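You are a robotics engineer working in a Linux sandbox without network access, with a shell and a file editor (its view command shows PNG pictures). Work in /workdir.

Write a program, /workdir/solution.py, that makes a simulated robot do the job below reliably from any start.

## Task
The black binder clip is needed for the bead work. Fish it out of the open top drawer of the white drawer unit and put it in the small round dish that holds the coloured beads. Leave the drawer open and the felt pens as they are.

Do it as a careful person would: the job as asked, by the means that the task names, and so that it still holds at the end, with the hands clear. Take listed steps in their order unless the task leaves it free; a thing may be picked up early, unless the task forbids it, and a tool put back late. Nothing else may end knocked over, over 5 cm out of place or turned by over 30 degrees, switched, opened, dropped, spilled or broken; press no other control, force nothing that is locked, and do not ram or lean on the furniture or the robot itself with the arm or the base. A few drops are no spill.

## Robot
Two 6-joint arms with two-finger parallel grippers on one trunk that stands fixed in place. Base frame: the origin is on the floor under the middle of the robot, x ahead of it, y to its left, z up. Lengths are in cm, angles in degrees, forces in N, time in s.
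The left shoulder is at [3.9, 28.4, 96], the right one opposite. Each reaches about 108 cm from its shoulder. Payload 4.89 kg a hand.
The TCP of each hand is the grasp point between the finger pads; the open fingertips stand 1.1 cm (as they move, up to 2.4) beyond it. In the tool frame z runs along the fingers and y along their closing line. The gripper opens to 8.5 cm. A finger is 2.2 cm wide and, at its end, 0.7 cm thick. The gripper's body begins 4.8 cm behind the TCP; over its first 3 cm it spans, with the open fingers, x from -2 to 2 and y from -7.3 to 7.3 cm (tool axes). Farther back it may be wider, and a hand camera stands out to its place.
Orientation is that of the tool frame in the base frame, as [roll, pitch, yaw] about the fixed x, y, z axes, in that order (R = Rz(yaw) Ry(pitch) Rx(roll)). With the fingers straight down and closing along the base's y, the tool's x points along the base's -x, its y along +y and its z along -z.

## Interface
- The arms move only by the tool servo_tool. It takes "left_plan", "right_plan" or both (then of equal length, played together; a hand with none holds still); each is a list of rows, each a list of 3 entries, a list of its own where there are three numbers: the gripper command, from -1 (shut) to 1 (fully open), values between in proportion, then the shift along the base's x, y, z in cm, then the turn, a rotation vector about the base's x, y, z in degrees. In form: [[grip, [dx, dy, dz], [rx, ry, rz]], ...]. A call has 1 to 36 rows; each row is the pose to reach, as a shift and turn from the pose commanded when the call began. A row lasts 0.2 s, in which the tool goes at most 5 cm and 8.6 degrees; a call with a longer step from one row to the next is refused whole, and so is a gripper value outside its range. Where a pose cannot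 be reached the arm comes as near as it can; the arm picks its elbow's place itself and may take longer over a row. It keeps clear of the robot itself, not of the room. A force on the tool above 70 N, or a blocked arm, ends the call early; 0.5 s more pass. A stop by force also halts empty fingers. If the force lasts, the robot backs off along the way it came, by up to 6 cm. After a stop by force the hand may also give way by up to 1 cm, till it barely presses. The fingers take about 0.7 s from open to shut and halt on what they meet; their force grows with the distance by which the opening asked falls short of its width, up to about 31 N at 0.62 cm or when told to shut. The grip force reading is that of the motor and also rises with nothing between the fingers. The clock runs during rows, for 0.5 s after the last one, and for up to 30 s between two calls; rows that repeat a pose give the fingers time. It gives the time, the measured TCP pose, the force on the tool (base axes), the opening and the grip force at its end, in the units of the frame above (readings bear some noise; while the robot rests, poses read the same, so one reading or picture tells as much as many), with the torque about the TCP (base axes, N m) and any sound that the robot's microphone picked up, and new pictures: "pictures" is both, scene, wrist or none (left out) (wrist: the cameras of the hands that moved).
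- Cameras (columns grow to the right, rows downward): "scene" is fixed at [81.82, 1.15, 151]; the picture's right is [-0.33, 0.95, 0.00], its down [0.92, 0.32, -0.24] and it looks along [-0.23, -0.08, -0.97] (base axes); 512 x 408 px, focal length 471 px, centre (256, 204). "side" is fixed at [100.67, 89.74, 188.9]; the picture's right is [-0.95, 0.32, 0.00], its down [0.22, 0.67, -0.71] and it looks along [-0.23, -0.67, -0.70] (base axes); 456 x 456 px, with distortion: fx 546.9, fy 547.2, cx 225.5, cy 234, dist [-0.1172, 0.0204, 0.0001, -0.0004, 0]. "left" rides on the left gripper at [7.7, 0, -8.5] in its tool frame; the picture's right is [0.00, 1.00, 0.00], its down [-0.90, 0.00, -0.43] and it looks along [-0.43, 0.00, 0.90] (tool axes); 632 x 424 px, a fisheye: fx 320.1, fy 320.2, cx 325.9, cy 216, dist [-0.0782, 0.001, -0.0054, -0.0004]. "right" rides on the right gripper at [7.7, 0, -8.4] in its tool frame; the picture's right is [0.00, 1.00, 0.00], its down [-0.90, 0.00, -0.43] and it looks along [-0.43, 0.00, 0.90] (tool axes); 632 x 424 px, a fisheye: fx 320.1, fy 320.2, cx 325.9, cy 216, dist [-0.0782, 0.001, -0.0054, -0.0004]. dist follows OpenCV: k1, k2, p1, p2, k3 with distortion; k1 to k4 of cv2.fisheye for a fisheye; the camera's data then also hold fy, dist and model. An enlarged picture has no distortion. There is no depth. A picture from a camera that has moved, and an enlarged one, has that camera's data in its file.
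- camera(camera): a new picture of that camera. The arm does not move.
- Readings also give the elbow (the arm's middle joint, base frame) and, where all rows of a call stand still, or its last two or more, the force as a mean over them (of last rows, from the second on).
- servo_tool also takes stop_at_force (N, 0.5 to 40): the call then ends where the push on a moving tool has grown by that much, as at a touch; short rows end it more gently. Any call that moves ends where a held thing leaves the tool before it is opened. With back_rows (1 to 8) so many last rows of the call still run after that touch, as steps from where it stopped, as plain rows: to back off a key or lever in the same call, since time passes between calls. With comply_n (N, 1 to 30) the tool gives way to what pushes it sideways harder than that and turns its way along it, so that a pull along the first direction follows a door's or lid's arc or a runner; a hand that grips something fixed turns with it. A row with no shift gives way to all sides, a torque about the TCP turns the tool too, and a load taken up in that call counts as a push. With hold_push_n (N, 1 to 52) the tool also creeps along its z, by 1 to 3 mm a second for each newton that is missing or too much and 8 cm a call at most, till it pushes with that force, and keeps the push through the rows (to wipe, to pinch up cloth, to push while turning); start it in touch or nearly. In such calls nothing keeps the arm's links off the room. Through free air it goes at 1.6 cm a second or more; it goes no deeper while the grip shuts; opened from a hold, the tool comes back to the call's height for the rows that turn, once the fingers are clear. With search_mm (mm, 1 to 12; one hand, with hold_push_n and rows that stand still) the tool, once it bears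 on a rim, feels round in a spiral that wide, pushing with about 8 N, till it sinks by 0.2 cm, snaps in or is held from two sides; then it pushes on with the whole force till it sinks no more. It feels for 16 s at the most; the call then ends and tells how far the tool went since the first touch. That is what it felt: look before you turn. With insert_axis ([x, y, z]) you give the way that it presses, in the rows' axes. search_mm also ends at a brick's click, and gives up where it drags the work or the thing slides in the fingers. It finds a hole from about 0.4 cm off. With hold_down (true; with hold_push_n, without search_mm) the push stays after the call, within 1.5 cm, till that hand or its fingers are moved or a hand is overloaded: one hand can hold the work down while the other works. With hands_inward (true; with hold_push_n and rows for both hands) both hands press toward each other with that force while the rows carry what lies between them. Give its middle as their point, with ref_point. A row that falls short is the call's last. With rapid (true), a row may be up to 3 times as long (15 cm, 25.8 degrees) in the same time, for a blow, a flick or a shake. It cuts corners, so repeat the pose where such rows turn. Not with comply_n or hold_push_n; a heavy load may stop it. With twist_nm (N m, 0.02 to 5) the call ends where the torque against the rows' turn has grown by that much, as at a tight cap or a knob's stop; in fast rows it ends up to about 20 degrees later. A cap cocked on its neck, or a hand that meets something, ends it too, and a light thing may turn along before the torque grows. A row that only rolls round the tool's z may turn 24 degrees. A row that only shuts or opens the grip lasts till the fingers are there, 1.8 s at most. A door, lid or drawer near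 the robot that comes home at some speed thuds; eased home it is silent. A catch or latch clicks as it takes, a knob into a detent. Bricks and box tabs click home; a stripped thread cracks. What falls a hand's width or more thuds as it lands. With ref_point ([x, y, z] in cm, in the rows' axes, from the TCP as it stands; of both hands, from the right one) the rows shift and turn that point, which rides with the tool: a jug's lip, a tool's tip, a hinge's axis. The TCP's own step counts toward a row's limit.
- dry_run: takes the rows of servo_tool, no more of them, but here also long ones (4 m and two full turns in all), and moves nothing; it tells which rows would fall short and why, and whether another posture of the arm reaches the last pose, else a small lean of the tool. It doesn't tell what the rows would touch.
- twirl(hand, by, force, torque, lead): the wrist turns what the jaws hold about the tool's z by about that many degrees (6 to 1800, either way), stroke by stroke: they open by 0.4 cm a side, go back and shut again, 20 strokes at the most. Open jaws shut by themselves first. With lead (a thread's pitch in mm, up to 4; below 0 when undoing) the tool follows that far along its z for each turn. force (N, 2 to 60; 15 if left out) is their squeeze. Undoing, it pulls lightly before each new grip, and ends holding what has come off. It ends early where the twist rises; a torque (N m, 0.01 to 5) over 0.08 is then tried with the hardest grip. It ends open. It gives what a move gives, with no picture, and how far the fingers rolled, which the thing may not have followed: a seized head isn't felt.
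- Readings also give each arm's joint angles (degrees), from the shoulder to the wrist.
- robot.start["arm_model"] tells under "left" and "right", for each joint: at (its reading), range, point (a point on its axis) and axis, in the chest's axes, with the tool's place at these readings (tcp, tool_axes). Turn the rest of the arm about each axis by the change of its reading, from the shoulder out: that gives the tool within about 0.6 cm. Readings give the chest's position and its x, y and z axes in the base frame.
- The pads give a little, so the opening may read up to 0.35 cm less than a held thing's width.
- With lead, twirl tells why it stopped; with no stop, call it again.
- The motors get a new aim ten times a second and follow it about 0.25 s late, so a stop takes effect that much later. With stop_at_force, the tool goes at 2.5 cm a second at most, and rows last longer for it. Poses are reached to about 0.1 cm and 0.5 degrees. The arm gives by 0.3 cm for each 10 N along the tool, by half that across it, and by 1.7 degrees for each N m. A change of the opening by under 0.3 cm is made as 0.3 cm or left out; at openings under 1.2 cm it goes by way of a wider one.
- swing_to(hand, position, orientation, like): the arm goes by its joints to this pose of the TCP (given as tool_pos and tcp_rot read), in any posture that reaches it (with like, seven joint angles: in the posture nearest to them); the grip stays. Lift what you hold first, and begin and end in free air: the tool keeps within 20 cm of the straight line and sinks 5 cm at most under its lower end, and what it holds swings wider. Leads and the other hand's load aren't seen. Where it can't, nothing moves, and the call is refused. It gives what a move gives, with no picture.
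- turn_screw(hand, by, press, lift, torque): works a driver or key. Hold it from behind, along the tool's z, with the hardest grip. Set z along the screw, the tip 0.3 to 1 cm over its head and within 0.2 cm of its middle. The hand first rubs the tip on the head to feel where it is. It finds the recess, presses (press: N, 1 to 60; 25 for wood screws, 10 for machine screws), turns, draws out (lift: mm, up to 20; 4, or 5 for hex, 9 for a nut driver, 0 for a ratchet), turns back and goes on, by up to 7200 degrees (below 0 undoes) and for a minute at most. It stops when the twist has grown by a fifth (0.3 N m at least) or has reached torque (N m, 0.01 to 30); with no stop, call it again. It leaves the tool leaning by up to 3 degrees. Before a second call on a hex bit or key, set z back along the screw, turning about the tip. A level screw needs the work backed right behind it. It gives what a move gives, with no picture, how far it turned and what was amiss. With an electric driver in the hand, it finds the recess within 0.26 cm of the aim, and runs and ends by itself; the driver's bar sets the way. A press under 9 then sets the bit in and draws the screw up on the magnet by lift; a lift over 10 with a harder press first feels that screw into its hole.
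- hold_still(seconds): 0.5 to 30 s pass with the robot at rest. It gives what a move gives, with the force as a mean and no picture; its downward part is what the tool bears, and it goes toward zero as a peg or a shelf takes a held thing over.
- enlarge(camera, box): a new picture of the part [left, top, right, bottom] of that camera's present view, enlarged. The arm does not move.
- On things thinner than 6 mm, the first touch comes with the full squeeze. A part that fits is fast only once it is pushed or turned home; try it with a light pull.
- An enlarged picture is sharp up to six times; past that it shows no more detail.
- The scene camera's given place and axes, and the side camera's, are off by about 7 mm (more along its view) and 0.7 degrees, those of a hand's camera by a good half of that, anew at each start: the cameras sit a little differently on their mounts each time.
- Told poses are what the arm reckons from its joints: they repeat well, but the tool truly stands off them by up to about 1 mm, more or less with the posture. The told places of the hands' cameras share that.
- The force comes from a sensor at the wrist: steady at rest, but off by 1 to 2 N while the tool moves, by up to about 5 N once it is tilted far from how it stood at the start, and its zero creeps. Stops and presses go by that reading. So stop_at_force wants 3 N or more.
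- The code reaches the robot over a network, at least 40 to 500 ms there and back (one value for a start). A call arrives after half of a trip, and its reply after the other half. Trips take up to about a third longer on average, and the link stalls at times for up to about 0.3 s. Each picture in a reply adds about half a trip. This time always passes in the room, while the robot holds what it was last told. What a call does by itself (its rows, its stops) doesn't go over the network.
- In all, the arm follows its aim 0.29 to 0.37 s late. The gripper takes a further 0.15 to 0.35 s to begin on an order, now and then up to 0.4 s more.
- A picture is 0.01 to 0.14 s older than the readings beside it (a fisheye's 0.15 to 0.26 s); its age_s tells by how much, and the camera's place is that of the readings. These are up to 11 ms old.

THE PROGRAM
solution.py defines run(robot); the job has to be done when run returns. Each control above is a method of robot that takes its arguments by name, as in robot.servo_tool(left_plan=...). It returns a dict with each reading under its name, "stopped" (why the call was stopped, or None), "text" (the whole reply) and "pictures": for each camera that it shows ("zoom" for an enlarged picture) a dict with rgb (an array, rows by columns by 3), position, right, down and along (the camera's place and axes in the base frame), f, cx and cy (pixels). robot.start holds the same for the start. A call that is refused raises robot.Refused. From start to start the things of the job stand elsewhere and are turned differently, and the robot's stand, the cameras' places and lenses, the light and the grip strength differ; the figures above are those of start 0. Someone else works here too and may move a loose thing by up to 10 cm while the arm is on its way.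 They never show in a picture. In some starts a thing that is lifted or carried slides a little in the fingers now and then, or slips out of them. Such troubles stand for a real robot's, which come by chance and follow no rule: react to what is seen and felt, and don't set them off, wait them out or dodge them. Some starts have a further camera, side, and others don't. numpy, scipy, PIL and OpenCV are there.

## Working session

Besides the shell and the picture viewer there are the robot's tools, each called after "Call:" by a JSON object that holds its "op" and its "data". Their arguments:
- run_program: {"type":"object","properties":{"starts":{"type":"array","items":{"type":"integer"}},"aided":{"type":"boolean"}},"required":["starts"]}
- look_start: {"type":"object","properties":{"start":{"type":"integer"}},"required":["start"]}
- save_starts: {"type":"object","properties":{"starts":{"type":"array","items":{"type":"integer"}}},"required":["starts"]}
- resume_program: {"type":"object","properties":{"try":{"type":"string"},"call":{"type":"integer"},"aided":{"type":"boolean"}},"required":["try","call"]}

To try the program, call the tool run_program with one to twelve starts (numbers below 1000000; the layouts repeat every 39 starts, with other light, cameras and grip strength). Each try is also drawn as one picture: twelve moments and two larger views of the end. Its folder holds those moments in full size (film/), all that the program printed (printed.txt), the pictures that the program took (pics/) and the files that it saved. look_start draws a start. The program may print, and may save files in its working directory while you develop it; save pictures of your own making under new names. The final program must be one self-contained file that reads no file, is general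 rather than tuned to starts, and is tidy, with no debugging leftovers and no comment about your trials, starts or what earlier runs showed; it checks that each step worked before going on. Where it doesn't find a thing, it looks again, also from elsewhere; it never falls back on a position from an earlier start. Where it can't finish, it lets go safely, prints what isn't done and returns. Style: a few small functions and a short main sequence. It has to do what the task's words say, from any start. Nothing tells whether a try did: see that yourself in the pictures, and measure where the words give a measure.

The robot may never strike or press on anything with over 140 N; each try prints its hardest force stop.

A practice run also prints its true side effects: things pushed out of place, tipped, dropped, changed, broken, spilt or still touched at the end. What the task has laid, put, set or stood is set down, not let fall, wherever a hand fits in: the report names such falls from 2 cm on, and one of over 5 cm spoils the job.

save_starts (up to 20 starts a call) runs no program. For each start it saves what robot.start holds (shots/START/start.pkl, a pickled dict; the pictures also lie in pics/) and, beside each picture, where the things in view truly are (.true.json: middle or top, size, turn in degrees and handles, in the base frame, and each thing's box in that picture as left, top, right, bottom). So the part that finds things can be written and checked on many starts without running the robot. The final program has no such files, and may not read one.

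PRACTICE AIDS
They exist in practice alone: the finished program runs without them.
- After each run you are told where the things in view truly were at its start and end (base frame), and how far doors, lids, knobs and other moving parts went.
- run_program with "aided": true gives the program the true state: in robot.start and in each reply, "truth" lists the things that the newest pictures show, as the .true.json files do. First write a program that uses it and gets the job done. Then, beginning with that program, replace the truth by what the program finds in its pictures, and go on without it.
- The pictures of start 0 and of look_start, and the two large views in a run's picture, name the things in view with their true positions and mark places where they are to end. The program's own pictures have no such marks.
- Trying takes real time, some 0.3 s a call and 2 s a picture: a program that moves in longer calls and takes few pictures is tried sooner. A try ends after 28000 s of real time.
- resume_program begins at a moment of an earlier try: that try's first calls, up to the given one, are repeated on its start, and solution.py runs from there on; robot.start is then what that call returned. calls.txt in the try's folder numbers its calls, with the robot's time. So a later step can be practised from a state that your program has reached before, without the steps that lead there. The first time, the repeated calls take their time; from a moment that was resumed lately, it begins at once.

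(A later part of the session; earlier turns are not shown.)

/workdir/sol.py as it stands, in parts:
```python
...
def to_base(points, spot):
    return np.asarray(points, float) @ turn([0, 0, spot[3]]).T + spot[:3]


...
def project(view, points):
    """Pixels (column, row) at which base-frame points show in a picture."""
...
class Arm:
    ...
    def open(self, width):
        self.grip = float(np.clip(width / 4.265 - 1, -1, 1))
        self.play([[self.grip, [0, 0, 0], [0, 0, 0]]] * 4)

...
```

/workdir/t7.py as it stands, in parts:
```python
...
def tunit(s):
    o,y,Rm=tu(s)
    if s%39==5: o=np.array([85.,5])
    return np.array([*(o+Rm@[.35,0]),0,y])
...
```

```bash
cd /workdir && cat dbg.py && cat t7.py && cat tab.py && ls && ls runs runs/005_start0
```

```text
# ---- development logging
import pickle, time, traceback
_F=open('dbg.txt','w') if __name__!='x' else None; _V=[]; _T={}
def _log(*a):
    print(*[np.round(x,2).tolist() if isinstance(x,(np.ndarray,float,np.floating)) else x for x in a],file=_F,flush=True)
def _wrap(name,show,keep=False):
    f=globals()[name]
    def g(*a,**k):
        t=time.time()
        try: r=f(*a,**k)
        except Setback as e: _log(name,'SETBACK',e); raise
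        _log(name,*show(a,r),'%.1fs'%(time.time()-t))
        if keep: _V.append((name,a[0],a[1:],r,dict(_T)))
        return r
    globals()[name]=g
def _tc():
    c=_T.get('binder clip')
    return ['| true',to_base([0,-1.62,0],np.array([*c['centre'],c['yaw']])),c['yaw'],c['tilt']] if c else []
_wrap('fit_clip',lambda a,r:[*r,*_tc()],True)
_wrap('fit_rim',lambda a,r:[*r],True)
_wrap('refine_unit',lambda a,r:[r],True)
_wrap('find_unit',lambda a,r:[r])
_wrap('dark_spots',lambda a,r:[np.array(r)],True)
_wrap('bead_spots',lambda a,r:[np.array(r)],True)
_wrap('find_pens',lambda a,r:[np.array([[*to_local(p[:3],a[1])[:2],wrap(p[3]-a[1][3])] for p in r]).round()],True)
_wrap('plan_grasp',lambda a,r:[r.square,r.pose.pos,r.pose.heading,r.pose.lean,r.opening,'gap',hand_gap(r.pose,r.opening,a[2])] if r else [None])
_wrap('plan_release',lambda a,r:[r.pos,r.heading,r.lean])
for _n in ('clip_cover','plan_drag','plan_shift'):
    if _n in globals(): _wrap(_n,lambda a,r:[r],_n=='clip_cover')
class _Robot:
    def __init__(s,r): s.r=r; s.start=r.start; s.Refused=r.Refused
    def __getattr__(s,n):
        def f(**k):
            r=getattr(s.r,n)(**k)
            for t in r.get('truth') or []: _T[t['name']]=t
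            if n=='servo_tool' and 'right_plan' in k:
                _log('   mv t',r['time_s'],np.array(r['right_tool_pos']),'w',r['right_grip_width'],'F',np.array(r['right_contact_force']),r['stopped'] or '',*[l for l in r['text'].split('\n') if not l.startswith(('left','right','chest','time_s'))])
            return r
        return f
_run=run
def run(robot):
    try: _run(_Robot(robot))
    except Exception: _log(traceback.format_exc()); raise
    finally: pickle.dump(_V,open('views.pkl','wb'))
import sol,pickle,time,numpy as np
from sol import *
from tab import truth
from dist import unit as tu
class R: pass
def tunit(s):
    o,y,Rm=tu(s)
    if s%39==5: o=np.array([85.,5])
    return np.array([*(o+Rm@[.35,0]),0,y])
def tclip(c): return np.array([*to_base([0,-1.62,0],np.array([*c['centre'],c['yaw']]))[:2],c['centre'][2]-.9,c['yaw']])
if __name__=='__main__':
 for s in range(39):
    r=R(); r.start=pickle.load(open(f'shots/{s}/start.pkl','rb')); arm=Arm(r,'right'); T=truth(s); u=tunit(s); clip=tclip(T['binder clip'])
    boxes=[(u,b) for b in UNIT_BOXES]+[(np.array([*to_base([-22.5+3*i,.5,49],u),u[3]+90]),PEN_BOX) for i in range(5)]
    t=time.time(); out=''
    for k in range(2):
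      try:
        g=plan_grasp(arm,clip,boxes); h=g.pose.heading
        out+=' [%s skew %d h %d p %.0f r %.0f gap %.1f op %.1f]'%('SQ' if g.square else 'shift',round(wrap(2*(h-clip[3]-90))/2),arm.unwound(g.pose).heading,g.pose.lean@towards(h),g.pose.lean@towards(h+90),hand_gap(g.pose,g.opening,boxes),g.opening)
        if g.square:
            dish=np.array([*T['bead dish']['top'][:2],60,0]); arm.pose=arm.unwound(g.pose); p=plan_release(arm,dish,g,clip)
            P=((to_base(CLIP,clip)-g.pose.pos)@g.pose.axes)@p.axes.T+p.pos; n=p.axes@g.pose.axes.T@[0,0,1]
            out+=' rel h %d lean %.0f low %.2f incl %.0f'%(p.heading,np.linalg.norm(p.lean),P[:,2].min(),np.degrees(np.arccos(min(1,n[2])))); break
        sh=plan_shift(arm,u,clip,g,boxes); clip[:3]+=sh; out+=' ->%s'%to_local(clip[:3],u)[:2].round()
      except Setback as e: out+=' FAIL %s'%e; break
    print(s,out,'%.0fs'%(time.time()-t))
import pickle,json,glob,sys,os
def truth(s):
    T={}
    for f in glob.glob(f'shots/{s}/pics/*.true.json'):
        for t in json.load(open(f))['things']: T.setdefault(t['name'],t)
    return T
if __name__=='__main__':
  for s in sorted(int(x) for x in os.listdir('shots')):
    d=pickle.load(open(f'shots/{s}/start.pkl','rb'));T=truth(s)
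    c=T.get('binder clip',{});b=T.get('bead dish',{});dr=[v for k,v in T.items() if 'drawer' in k]
    print(s,'clip',c.get('centre'),c.get('size'),c.get('yaw'),c.get('tilt'),'dish',b.get('top'),b.get('size'),'dr',[(x['centre'],x['axis'],x['now']) for x in dr],'L',d['left_tool_pos'],'R',d['right_tool_pos'],list(d['pictures']), d['pictures']['scene']['position'], d['chest position'])
cal.pkl
dbg.py
dist.py
explore.py
geo.py
grid.py
m.png
m1.png
m2.png
m3.png
mont.py
mot.py
per.py
pics
runs
shots
sol.py
solution.py
start0
t1.py
t2.py
t3.py
t4.py
t5.py
t6.py
t7.py
tab.py
units_raw.json
runs:
003_start0
004_start1
004_start14
004_start3
004_start4
005_start0
005_start14

runs/005_start0:
calls.txt
dbg.txt
film
film.png
pics
printed.txt
solution.py
views.pkl
```

```bash
cd /workdir && sed -n 288,403p sol.py
```

```text
# ---------------------------------------------------------------- arm

class Arm:
    """One arm with its hand and its camera."""

    def __init__(self, robot, side):
        self.robot, self.side, self.model = robot, side, robot.start["arm_model"][side]
        self.chest = np.array(robot.start["chest position"])
        self.grip, self.heading, self.mount = 1.0, 0.0, (np.zeros(3), 0.0)
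        self.read(robot.start)

    def read(self, reply):
        rotation = Rotation.from_euler("xyz", reply[self.side + "_tcp_rot"], degrees=True).as_matrix()
        up = -rotation[:, 2]
        lean = towards(bearing(up)) * np.degrees(np.arccos(min(up[2], 1)))
        heading = bearing(-turn([lean[1], -lean[0], 0]) @ rotation[:, 0])
        self.heading += wrap(heading - self.heading)
        self.pose = Pose(np.array(reply[self.side + "_tool_pos"]), self.heading, lean)
        self.width = reply[self.side + "_grip_width"]

    def outward(self, point):
        """Bearing of a point from the shoulder."""
        return bearing(point[:3] - self.chest - self.model["point"][0])

    def unwound(self, pose):
        """The pose with the heading at which the last joint is within its range."""
        middle = self.outward(pose.pos) - 10
        return pose._replace(heading=middle + wrap(pose.heading - middle))

    def reaches(self, pose, boxes=()):
        """Whether the arm can take the pose, off its joints' limits and with its wrist off the boxes."""
        at, axis, point, limits = (np.array(self.model[key]) for key in ("at", "axis", "point", "range"))
        pose, angles = self.unwound(pose), at.copy()
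        pan = self.outward(pose.pos) - bearing(self.model["tcp"] - point[0])
        angles[0] += pan * axis[0, 2]
        angles[6] += (pose.heading - pan) * axis[6, 2]
        for _ in range(25):
            rotation, origin, axes, joints = np.eye(3), self.chest, [], []
            for a, p, change in zip(axis, point, angles - at):
                axes.append(rotation @ a)
                joints.append(rotation @ p + origin)
                rotation = rotation @ turn(a * change)
                origin = joints[-1] - rotation @ p
            tcp = rotation @ self.model["tcp"] + origin
            twist = cv2.Rodrigues(pose.axes @ self.model["tool_axes"] @ rotation.T)[0].ravel()
            error = np.r_[pose.pos - tcp, 30 * twist]
            if np.linalg.norm(error) < 0.1:
                free = (angles > limits[:, 0] + 10) & (angles < limits[:, 1] - 10)
                return np.delete(free, 2).all() and distance(joints[4:6], boxes).min() > 7.5
            jacobian = np.c_[np.cross(axes, tcp - np.array(joints)), 30 * np.array(axes)].T
            step = np.degrees(jacobian.T @ np.linalg.solve(jacobian @ jacobian.T + np.eye(6), error))
            angles += step * min(1, 25 / np.abs(step).max())
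        return False

    def play(self, rows, **options):
        reply = self.robot.servo_tool(**{self.side + "_plan": rows}, **options)
        self.read(reply)
        return reply["stopped"]

    def move(self, goal, step=3.5, **options):
        """Go straight to a pose; tells why the move stopped early, if it did."""
        start, goal = self.pose, self.unwound(goal)
        swing = abs(goal.heading - start.heading) + np.linalg.norm(goal.lean - start.lean)
        count = int(max(np.linalg.norm(goal.pos - start.pos) / step, swing / 7.5)) + 1
        way = [Pose(*(a + (b - a) * (i + 1) / count for a, b in zip(start, goal))) for i in range(count)]
        for first in range(0, count, 22):
            rows = [[self.grip, (pose.pos - self.pose.pos).tolist(),
                     np.degrees(cv2.Rodrigues(pose.axes @ self.pose.axes.T)[0]).ravel().tolist()]
                    for pose in way[first:first + 22]]
            stopped = self.play(rows + rows[-1:], **options)
            if stopped:
                return stopped
        return None

    def go(self, goal, step=3.5, **options):
        stopped = self.move(goal, step, **options)
        if stopped or np.linalg.norm(self.pose.pos - goal.pos) > 1:
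            raise Setback(f"a move ended early ({stopped or 'out of reach'})")

    def withdraw(self):
        """Draw back along the fingers to the travelling height."""
        if self.pose.pos[2] < TRAVEL_Z - 0.5:
            self.go(self.pose.clear(), 2)

    def travel(self, goal):
        self.withdraw()
        self.go(goal.clear())

    def open(self, width):
        self.grip = float(np.clip(width / 4.265 - 1, -1, 1))
        self.play([[self.grip, [0, 0, 0], [0, 0, 0]]] * 4)

    def holding(self):
        return self.grip == -1 and self.width > 0.6

    def calibrate(self):
        """Find how the camera really sits on the hand, from where the open fingers show."""
        view, axes = self.robot.camera(camera=self.side)["pictures"][self.side], self.pose.axes
        told = (view["position"] - self.pose.pos) @ axes
        view = dict(view, position=told, **{key: view[key] @ axes for key in ("right", "down", "along")})
        score, spot = best(fit(view, finger_marks(), np.array([0, 0, z, 0]), 1.4, 0.04, (-0.5, 0, 0.5), 0.04)
                           for z in np.arange(-1.3, 1.31, 0.1))
        if score < 0.55:
            raise Setback("the fingers were not made out in the hand camera")
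        self.mount = to_local(told, spot) - told, -spot[3]

    def corrected(self, view):
        axes = self.pose.axes
        roll = turn(axes[:, 2] * self.mount[1])
        return dict(view, position=view["position"] + axes @ self.mount[0],
                    **{key: roll @ view[key] for key in ("right", "down", "along")})

    def look(self):
        self.view = self.corrected(self.robot.camera(camera=self.side)["pictures"][self.side])
        return self.view
```

```bash
cd /workdir && cut -c1-220 runs/005_start0/dbg.txt; cat runs/005_start0/printed.txt; ls runs/005_start0/pics runs/005_start0/film; cat grid.py
```

```text
find_unit [81.7, 5.33, 0.0, 0.92] 1.4s
   mv t 7.3 [66.72, 4.11, 75.99] w 8.53 F [-0.2, -0.4, 0.4] 
refine_unit [80.25, 4.63, 0.0, -0.58] 0.5s
   mv t 12.6 [65.22, 3.79, 76.07] w 8.53 F [0.2, 0.5, 0.2] 
dark_spots [[65.6, -7.26, 49.0, 0.0], [83.75, 19.14, 49.0, 0.0], [85.25, -10.26, 49.0, 0.0]] 0.0s
fit_clip 0.7200000286102295 [66.2, -7.46, 49.0, 129.0] | true [66.46, -7.28, 49.9] 129.0 0 0.1s
find_pens [[-20.0, 0.0, 91.0], [-17.0, 0.0, 92.0], [-13.0, 0.0, 92.0], [-11.0, 1.0, 91.0], [3.0, 15.0, 52.0]] 0.1s
plan_grasp True [66.97, -6.64, 52.14] 399.0 [17.69, 19.47] 4.51 gap 1.33 0.4s
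   mv t 15.7 [65.22, 3.79, 76.05] w 4.52 F [0.2, 0.7, 0.3] 
   mv t 18.4 [72.42, -0.67, 68.49] w 4.52 F [0.3, -0.1, 0.5] 
   mv t 20.4 [68.79, -4.65, 57.51] w 4.52 F [1.2, 0.1, 1.0] 
fit_clip 0.7900000214576721 [66.2, -7.41, 49.0, 129.0] | true [66.46, -7.28, 49.9] 129.0 0 0.1s
   mv t 22.1 [68.17, -5.29, 55.75] w 4.52 F [0.3, -0.8, 0.6] 
   mv t 24.8 [66.95, -6.63, 52.09] w 4.52 F [1.0, 0.2, 0.7] 
   mv t 26.9 [66.95, -6.63, 52.1] w 0.0 F [1.4, -0.1, 0.4] 
   mv t 29.0 [66.95, -6.63, 52.1] w 4.52 F [1.0, -0.3, 1.0] 
   mv t 32.0 [72.48, -0.59, 68.51] w 4.52 F [0.6, -0.7, -0.2] 
   mv t 34.7 [65.18, 3.77, 76.04] w 4.52 F [0.4, 1.1, -0.4] 
dark_spots [[71.15, -5.46, 49.0, 0.0], [83.75, -10.11, 49.0, 0.0], [80.0, -5.31, 49.0, 0.0]] 0.0s
fit_clip 0.7300000190734863 [71.0, -4.86, 49.0, 126.0] | true [71.29, -4.63, 49.9] 127.0 0 0.1s
find_pens [[-19.0, 0.0, 91.0], [-17.0, 0.0, 91.0], [-13.0, 0.0, 91.0], [-10.0, 1.0, 90.0], [2.0, -11.0, -20.0], [2.0, 7.0, 15.0], [4.0, -15.0, -39.0], [4.0, 11.0, 32.0]] 0.2s
plan_grasp True [71.0, -4.86, 51.71] 396.0 [0.0, 0.0] 4.4 gap 1.69 0.7s
   mv t 37.5 [65.2, 3.77, 76.03] w 4.52 F [0.5, 1.4, 0.0] 
   mv t 39.4 [71.02, -4.9, 68.42] w 4.52 F [-0.9, 0.9, 0.8] 
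   mv t 41.4 [71.01, -4.83, 57.72] w 4.52 F [-0.1, 0.4, 0.6] 
fit_clip 0.8799999952316284 [71.0, -4.81, 49.0, 128.0] | true [71.29, -4.63, 49.9] 127.0 0 0.1s
   mv t 43.0 [71.02, -4.79, 55.74] w 4.52 F [0.2, 0.5, 1.2] 
   mv t 45.8 [70.99, -4.78, 51.71] w 4.52 F [-0.5, 0.1, 0.9] 
   mv t 47.7 [71.0, -4.78, 51.72] w 3.19 F [-0.3, 0.0, 0.9] 
   mv t 50.4 [70.99, -4.7, 68.49] w 3.19 F [-0.7, 0.3, -0.7] 
bead_spots [[92.05, -9.45, 60.0, 0.0]] 0.0s
   mv t 52.8 [89.9, -10.28, 70.36] w 3.19 F [-1.0, 0.1, 0.2] 
bead_spots [[90.25, -9.85, 60.0, 0.0]] 0.0s
fit_rim 0.5099999904632568 [90.9, -9.45, 60.0, 0.0] 0.0s
plan_release [91.64, -9.11, 64.59] 20.99 [0.3, 0.33] 0.3s
   mv t 54.5 [91.65, -9.07, 68.55] w 3.19 F [0.2, 1.0, 0.4] 
   mv t 55.6 [91.68, -9.07, 68.07] w 3.19 F [-0.1, 0.8, 0.6] 
fit_rim 0.5699999928474426 [90.7, -9.6, 60.0, 0.0] 0.0s
   mv t 57.3 [91.51, -9.33, 67.12] w 3.19 F [-0.6, 0.4, 1.6] 
   mv t 59.9 [91.45, -9.24, 64.56] w 3.19 F [0.1, 0.4, 0.8] 
   mv t 61.6 [91.44, -9.22, 64.61] w 3.89 F [0.0, 0.0, 0.1] 
   mv t 63.5 [91.49, -9.18, 67.57] w 3.89 F [-0.4, 0.0, 0.4] 
   mv t 64.7 [91.48, -9.19, 68.47] w 3.89 F [-0.6, 0.4, 0.2] 
   mv t 66.0 [88.53, -10.39, 70.46] w 3.89 F [0.1, -0.1, 0.0] 
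bead_spots [[89.65, -10.05, 60.0, 0.0]] 0.0s
fit_rim 0.6700000166893005 [90.65, -9.55, 60.0, 0.0] 0.0s
Trying again: the fingers closed on nothing.
runs/005_start0/film:
00_0s.png
01_0s.png
02_7s.png
03_18s.png
04_25s.png
05_32s.png
06_38s.png
07_43s.png
08_50s.png
09_56s.png
10_62s.png
11_67s.png

runs/005_start0/pics:
000_left.json
000_left.png
000_right.json
000_right.png
000_scene.json
000_scene.png
000_side.json
000_side.png
001_scene.json
001_scene.png
005_right.json
005_right.png
006_right.json
006_right.png
007_right.json
007_right.png
010_right.json
010_right.png
011_zoom.json
011_zoom.png
016_right.json
016_right.png
017_zoom.json
017_zoom.png
026_right.json
026_right.png
027_zoom.json
027_zoom.png
032_right.json
032_right.png
033_zoom.json
033_zoom.png
040_scene.json
040_scene.png
042_right.json
042_right.png
043_zoom.json
043_zoom.png
047_right.json
047_right.png
048_zoom.json
048_zoom.png
056_right.json
056_right.png
057_zoom.json
057_zoom.png
058_zoom.json
058_zoom.png
import sys,cv2,numpy as np
# grid.py out cols W files...
out,cols,W=sys.argv[1],int(sys.argv[2]),int(sys.argv[3]); ims=[]
for f in sys.argv[4:]:
    im=cv2.imread(f); s=W/im.shape[1]; im=cv2.resize(im,None,fx=s,fy=s,interpolation=cv2.INTER_AREA if s<1 else cv2.INTER_CUBIC)[:,:W]
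    cv2.putText(im,'/'.join(f.split('/')[-3:]).replace('/pics','')[:-4],(3,14),0,0.45,(0,0,255),1); ims.append(im)
rows=[]
for i in range(0,len(ims),cols):
    r=ims[i:i+cols]; H=max(x.shape[0] for x in r); row=np.zeros((H,W*cols,3),np.uint8)
    for j,x in enumerate(r): row[:x.shape[0],j*W:j*W+x.shape[1]]=x
    rows.append(row)
cv2.imwrite(out,np.vstack(rows))
```

```bash
cd /workdir && rm -f m.png; P=runs/005_start0/pics; python3 grid.py m.png 3 600 $P/011_zoom.png $P/016_right.png $P/017_zoom.png $P/033_zoom.png $P/048_zoom.png $P/058_zoom.png
```

```text
(no output)
```

View /workdir/m.png

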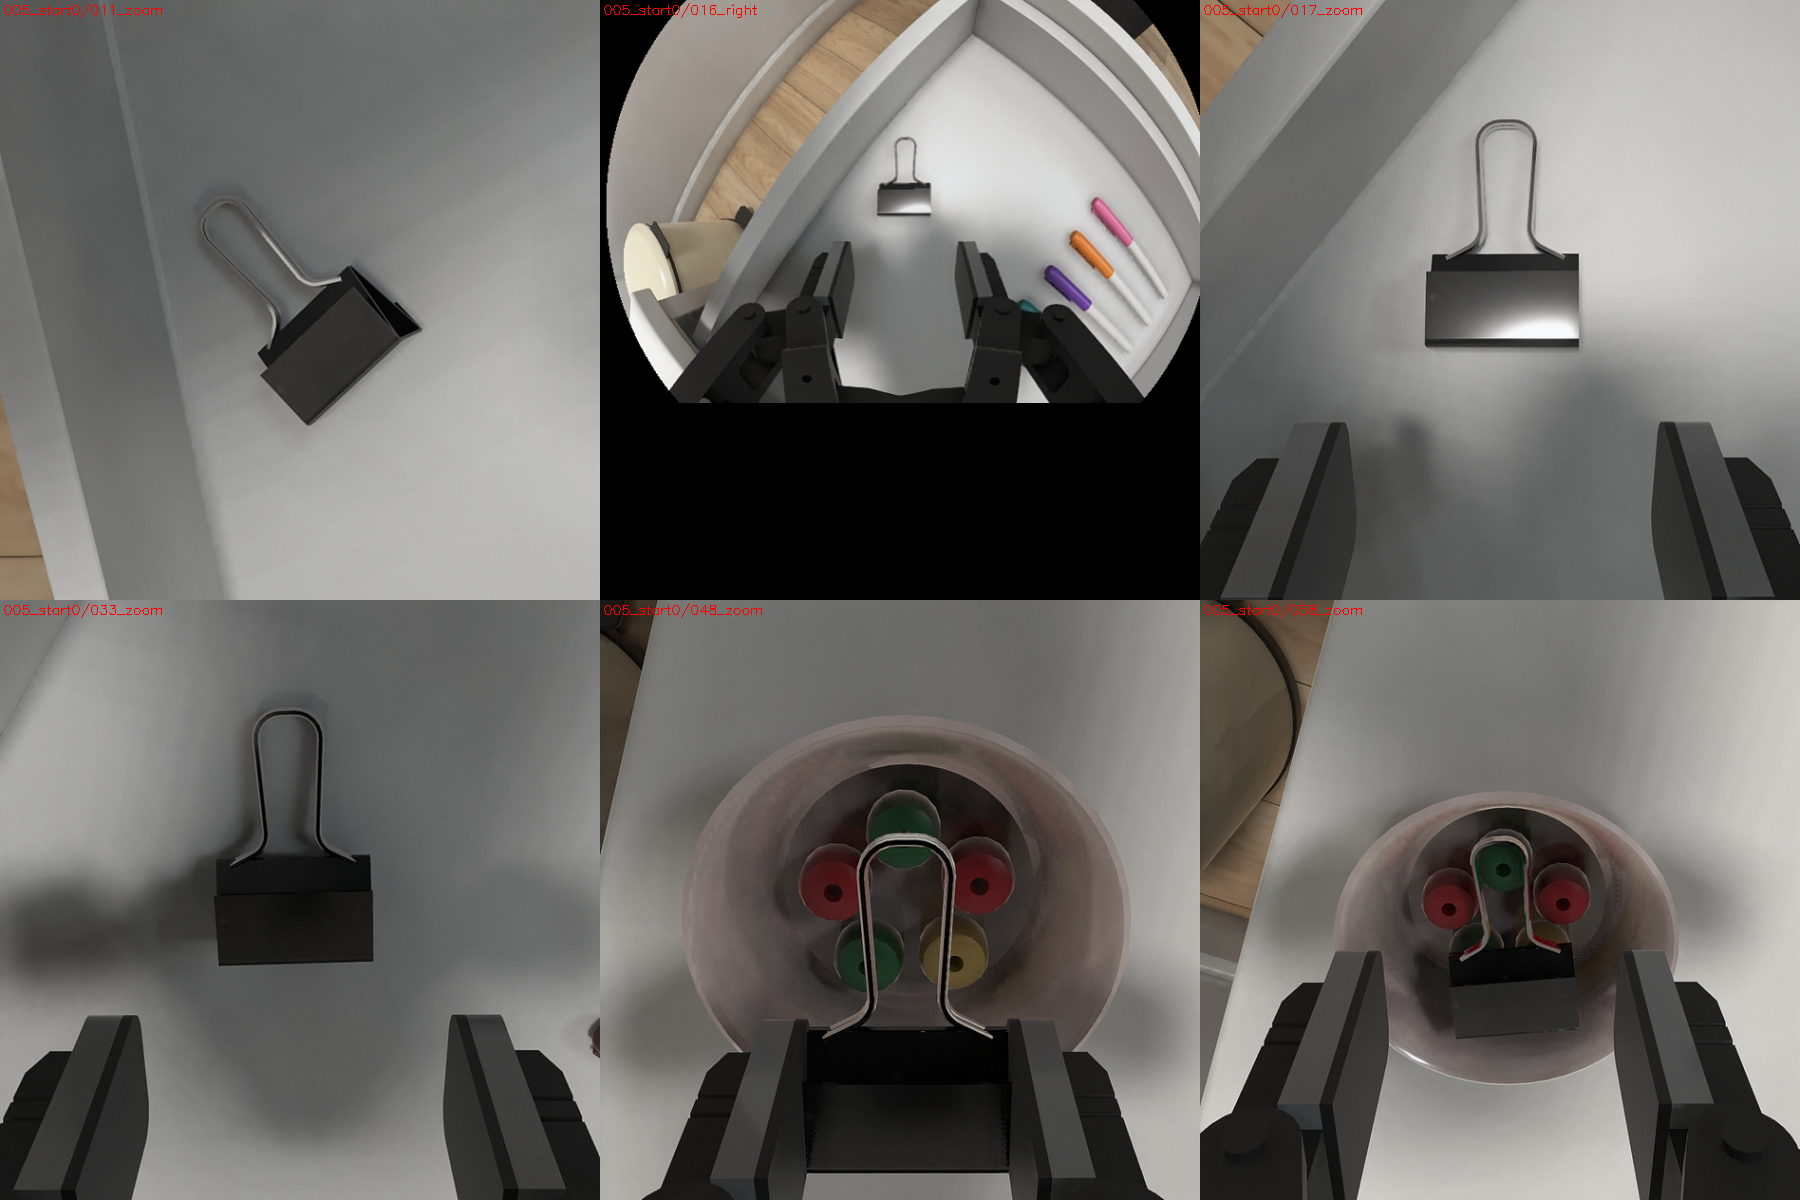

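```bash
cd /workdir && rm -f m.png; P=runs/005_start0/film; python3 grid.py m.png 2 800 $P/03_18s.png $P/04_25s.png $P/05_32s.png $P/07_43s.png; cat runs/005_start0/calls.txt | cut -c1-150 | head -30
```

```text
1 0.1 s camera
2 3.8 s servo_tool
3 7.3 s servo_tool
4 7.4 s camera
5 7.5 s camera
6 10.9 s camera
7 12.6 s servo_tool
8 12.7 s camera
9 12.9 s enlarge
10 15.7 s servo_tool
11 18.4 s servo_tool
12 20.4 s servo_tool
13 20.5 s camera
14 20.6 s enlarge
15 22.1 s servo_tool
16 24.8 s servo_tool
17 26.9 s servo_tool
18 29.0 s servo_tool
19 32.0 s servo_tool
20 34.7 s servo_tool
21 34.8 s camera
22 34.9 s enlarge
23 37.5 s servo_tool
24 39.4 s servo_tool
25 41.4 s servo_tool
26 41.5 s camera
27 41.6 s enlarge
28 43.0 s servo_tool
29 45.8 s servo_tool
30 47.7 s servo_tool
```

View /workdir/m.png

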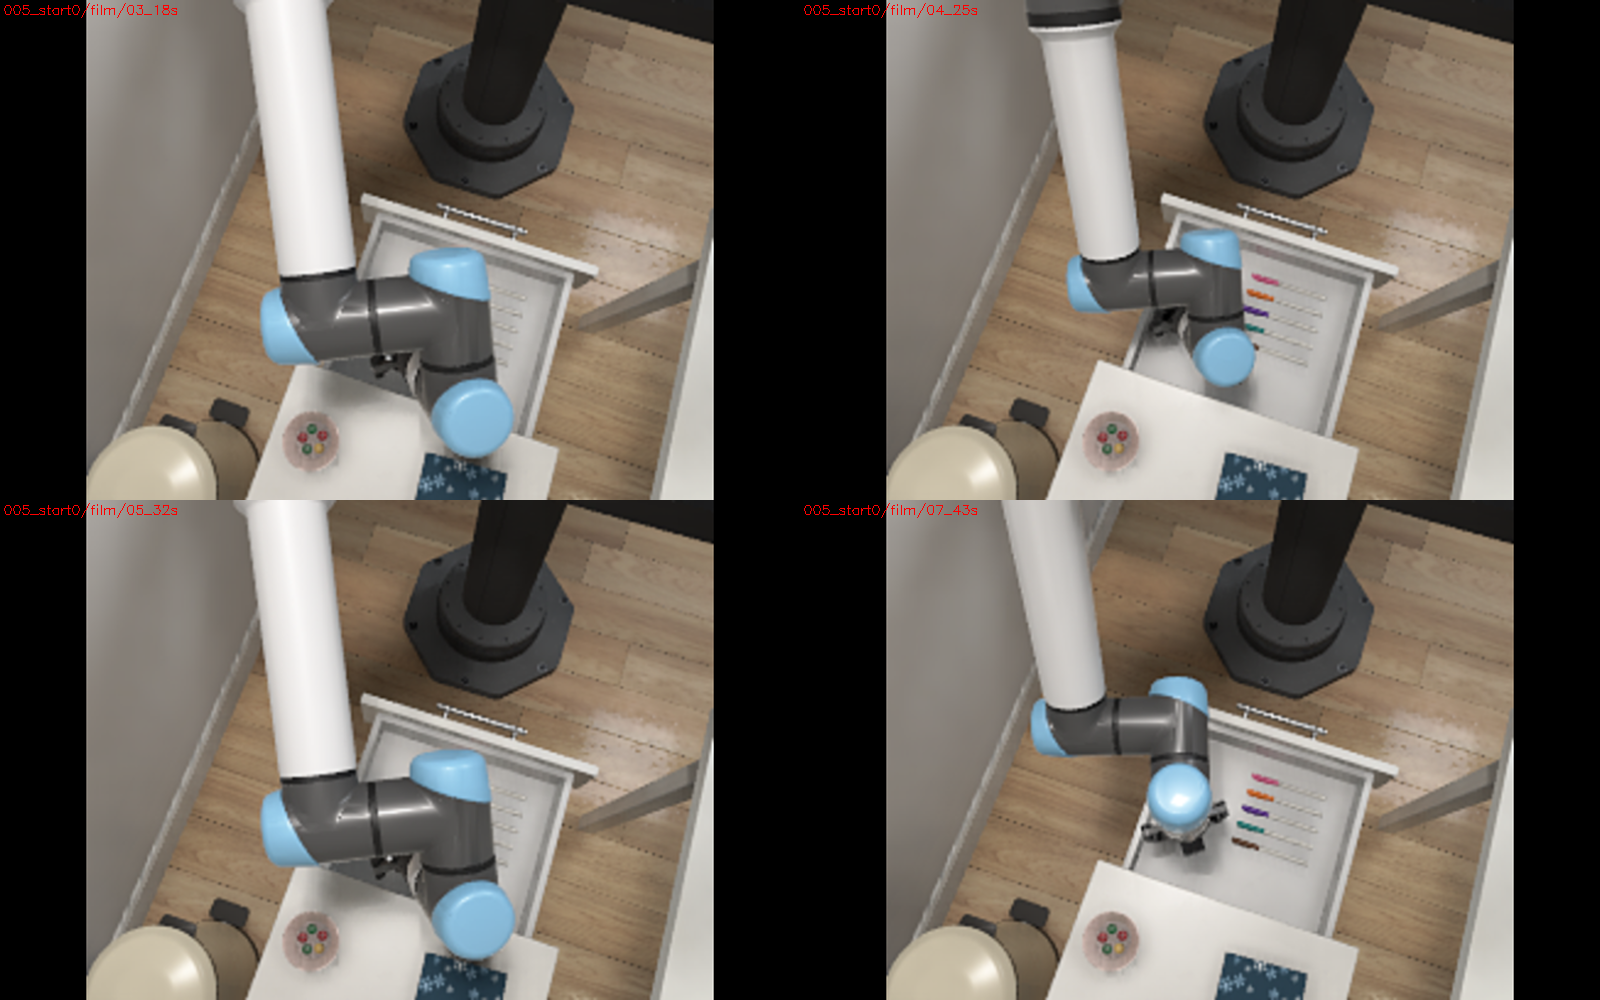

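```bash
cd /workdir && cat > solution.py <<'E'
def show(tag,r):
    t=[x for x in r.get('truth') or [] if 'clip' in x['name']]
    print(tag,r.get('time_s'),r.get('right_grip_width'),r.get('right_contact_force'),[(x['centre'],x['yaw'],x['tilt']) for x in t])
def run(robot):
    show('before',robot.camera(camera='right'))
    for w in (3.6,3.2,2.8,0):
        show(w,robot.servo_tool(right_plan=[[w/4.265-1,[0,0,0],[0,0,0]]]*4,pictures='wrist'))
E
```

```text
(no output)
```

Call:
{"op": "resume_program", "data": {"try": "005_start0", "call": 16, "aided": true}}

```text
start 0: the program ran to its end; ended at 33 s after 5 calls; force stops 0; side effects: none; picture: runs/006_start0/film.png
truly, at the start (base frame, cm): binder clip middle [65.2, -8.3, 49.9], turned 129.0 degrees; bead dish top [90.9, -9.4, 60.4], turned -84.0 degrees; eraser middle [90.0, 44.0, 75.6], turned -60.0 degrees; purple felt pen middle [63.8, 10.3, 49.5], turned -168.0 degrees; orange felt pen middle [60.8, 10.3, 49.5], turned -168.0 degrees; teal felt pen middle [66.8, 10.3, 49.5], turned -168.0 degrees; pink felt pen middle [57.8, 10.3, 49.5], turned -168.0 degrees; brown felt pen middle [69.8, 10.3, 49.5], turned -168.0 degrees; top drawer unit drawer middle [70.8, 5.0, 50.3], slid to 30.0 (shut 0.0, open 45.5); purple felt pen cap middle [63.9, 5.5, 49.5], turned -170.0 degrees; orange felt pen cap middle [60.9, 5.5, 49.5], turned -170.0 degrees; teal felt pen cap middle [66.9, 5.5, 49.5], turned -170.0 degrees; pink felt pen cap middle [57.9, 5.5, 49.5], turned -170.0 degrees
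truly, at the end (base frame, cm): binder clip middle [70.0, -5.6, 49.9], turned 127.0 degrees; bead dish top [90.9, -9.4, 60.4], turned -84.0 degrees; teal felt pen cap middle [66.9, 5.5, 49.5], turned -170.0 degrees; brown felt pen cap middle [69.9, 5.5, 49.5], turned -170.0 degrees; purple felt pen cap middle [63.9, 5.5, 49.5], turned -170.0 degrees; top drawer unit drawer middle [70.8, 5.0, 50.3], slid to 30.0 (shut 0.0, open 45.5); orange felt pen cap middle [60.9, 5.5, 49.5], turned -170.0 degrees; pink felt pen cap middle [57.9, 5.5, 49.5], turned -170.0 degrees; teal felt pen middle [66.8, 10.3, 49.5], turned -168.0 degrees; brown felt pen middle [69.8, 10.3, 49.5], turned -168.0 degrees; purple felt pen middle [63.8, 10.3, 49.5], turned -168.0 degrees; orange felt pen middle [60.8, 10.3, 49.5], turned -168.0 degrees; pink felt pen middle [57.8, 10.3, 49.5], turned -168.0 degrees; wooden bead middle [89.5, -10.0, 61.0], turned -84.0 degrees; wooden bead middle [89.9, -8.3, 61.0], turned -84.0 degrees; bead dish middle [90.9, -9.4, 61.6], turned -84.0 degrees
truly, parts that move: top drawer unit drawer slides from 0 (shut) to 455 (open) mm: 300 at the start, 300 to 300 on the way, 300 at the end
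before None None None [([70.0, -5.6, 49.9], 127.0, 0)]
3.6 26.9 3.65 [1.1, 0.0, 0.4] [([70.0, -5.6, 49.9], 127.0, 0)]
3.2 28.6 3.25 [1.3, -0.2, 0.7] [([70.0, -5.6, 49.9], 127.0, 0)]
2.8 30.4 2.84 [1.1, 0.1, 0.6] [([70.0, -5.6, 49.9], 127.0, 0)]
0 32.6 0.0 [1.5, 0.2, 0.4] [([70.0, -5.6, 49.9], 127.0, 0)]
```

```bash
cd /workdir && rm -f m.png; cat > t8.py <<'E'
import pickle,cv2,numpy as np
from sol import *
from t7 import tunit
rows=[]
for s,cam in ((0,'scene'),(0,'side'),(3,'scene'),(14,'scene')):
    d=pickle.load(open(f'shots/{s}/start.pkl','rb')); u=tunit(s); v=d['pictures'][cam]; row=[]
    for z in (0,75):
        t=np.arange(-80,80,0.4); U,V=np.meshgrid(-t,-t,indexing='ij'); P=to_base(np.stack([U,V,0*U+z],-1),u)
        im=cv2.remap(v['rgb'],project(v,P).astype(np.float32),None,cv2.INTER_LINEAR)[...,::-1].copy()
        for k in range(-70,80,10):
            p=int((80-k)/0.4); cv2.line(im,(p,0),(p,400),(0,0,255) if k==0 else (90,160,0),1); cv2.putText(im,str(k),(p-8,10),0,0.3,(0,0,255),1)
            cv2.line(im,(0,p),(6,p),(0,0,255),1); cv2.putText(im,str(k),(8,p+3),0,0.3,(0,0,255),1)
        row.append(im)
    rows.append(np.vstack(row))
cv2.imwrite('m.png',np.hstack(rows))
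E
python3 t8.py
```

```text
(no output)
```

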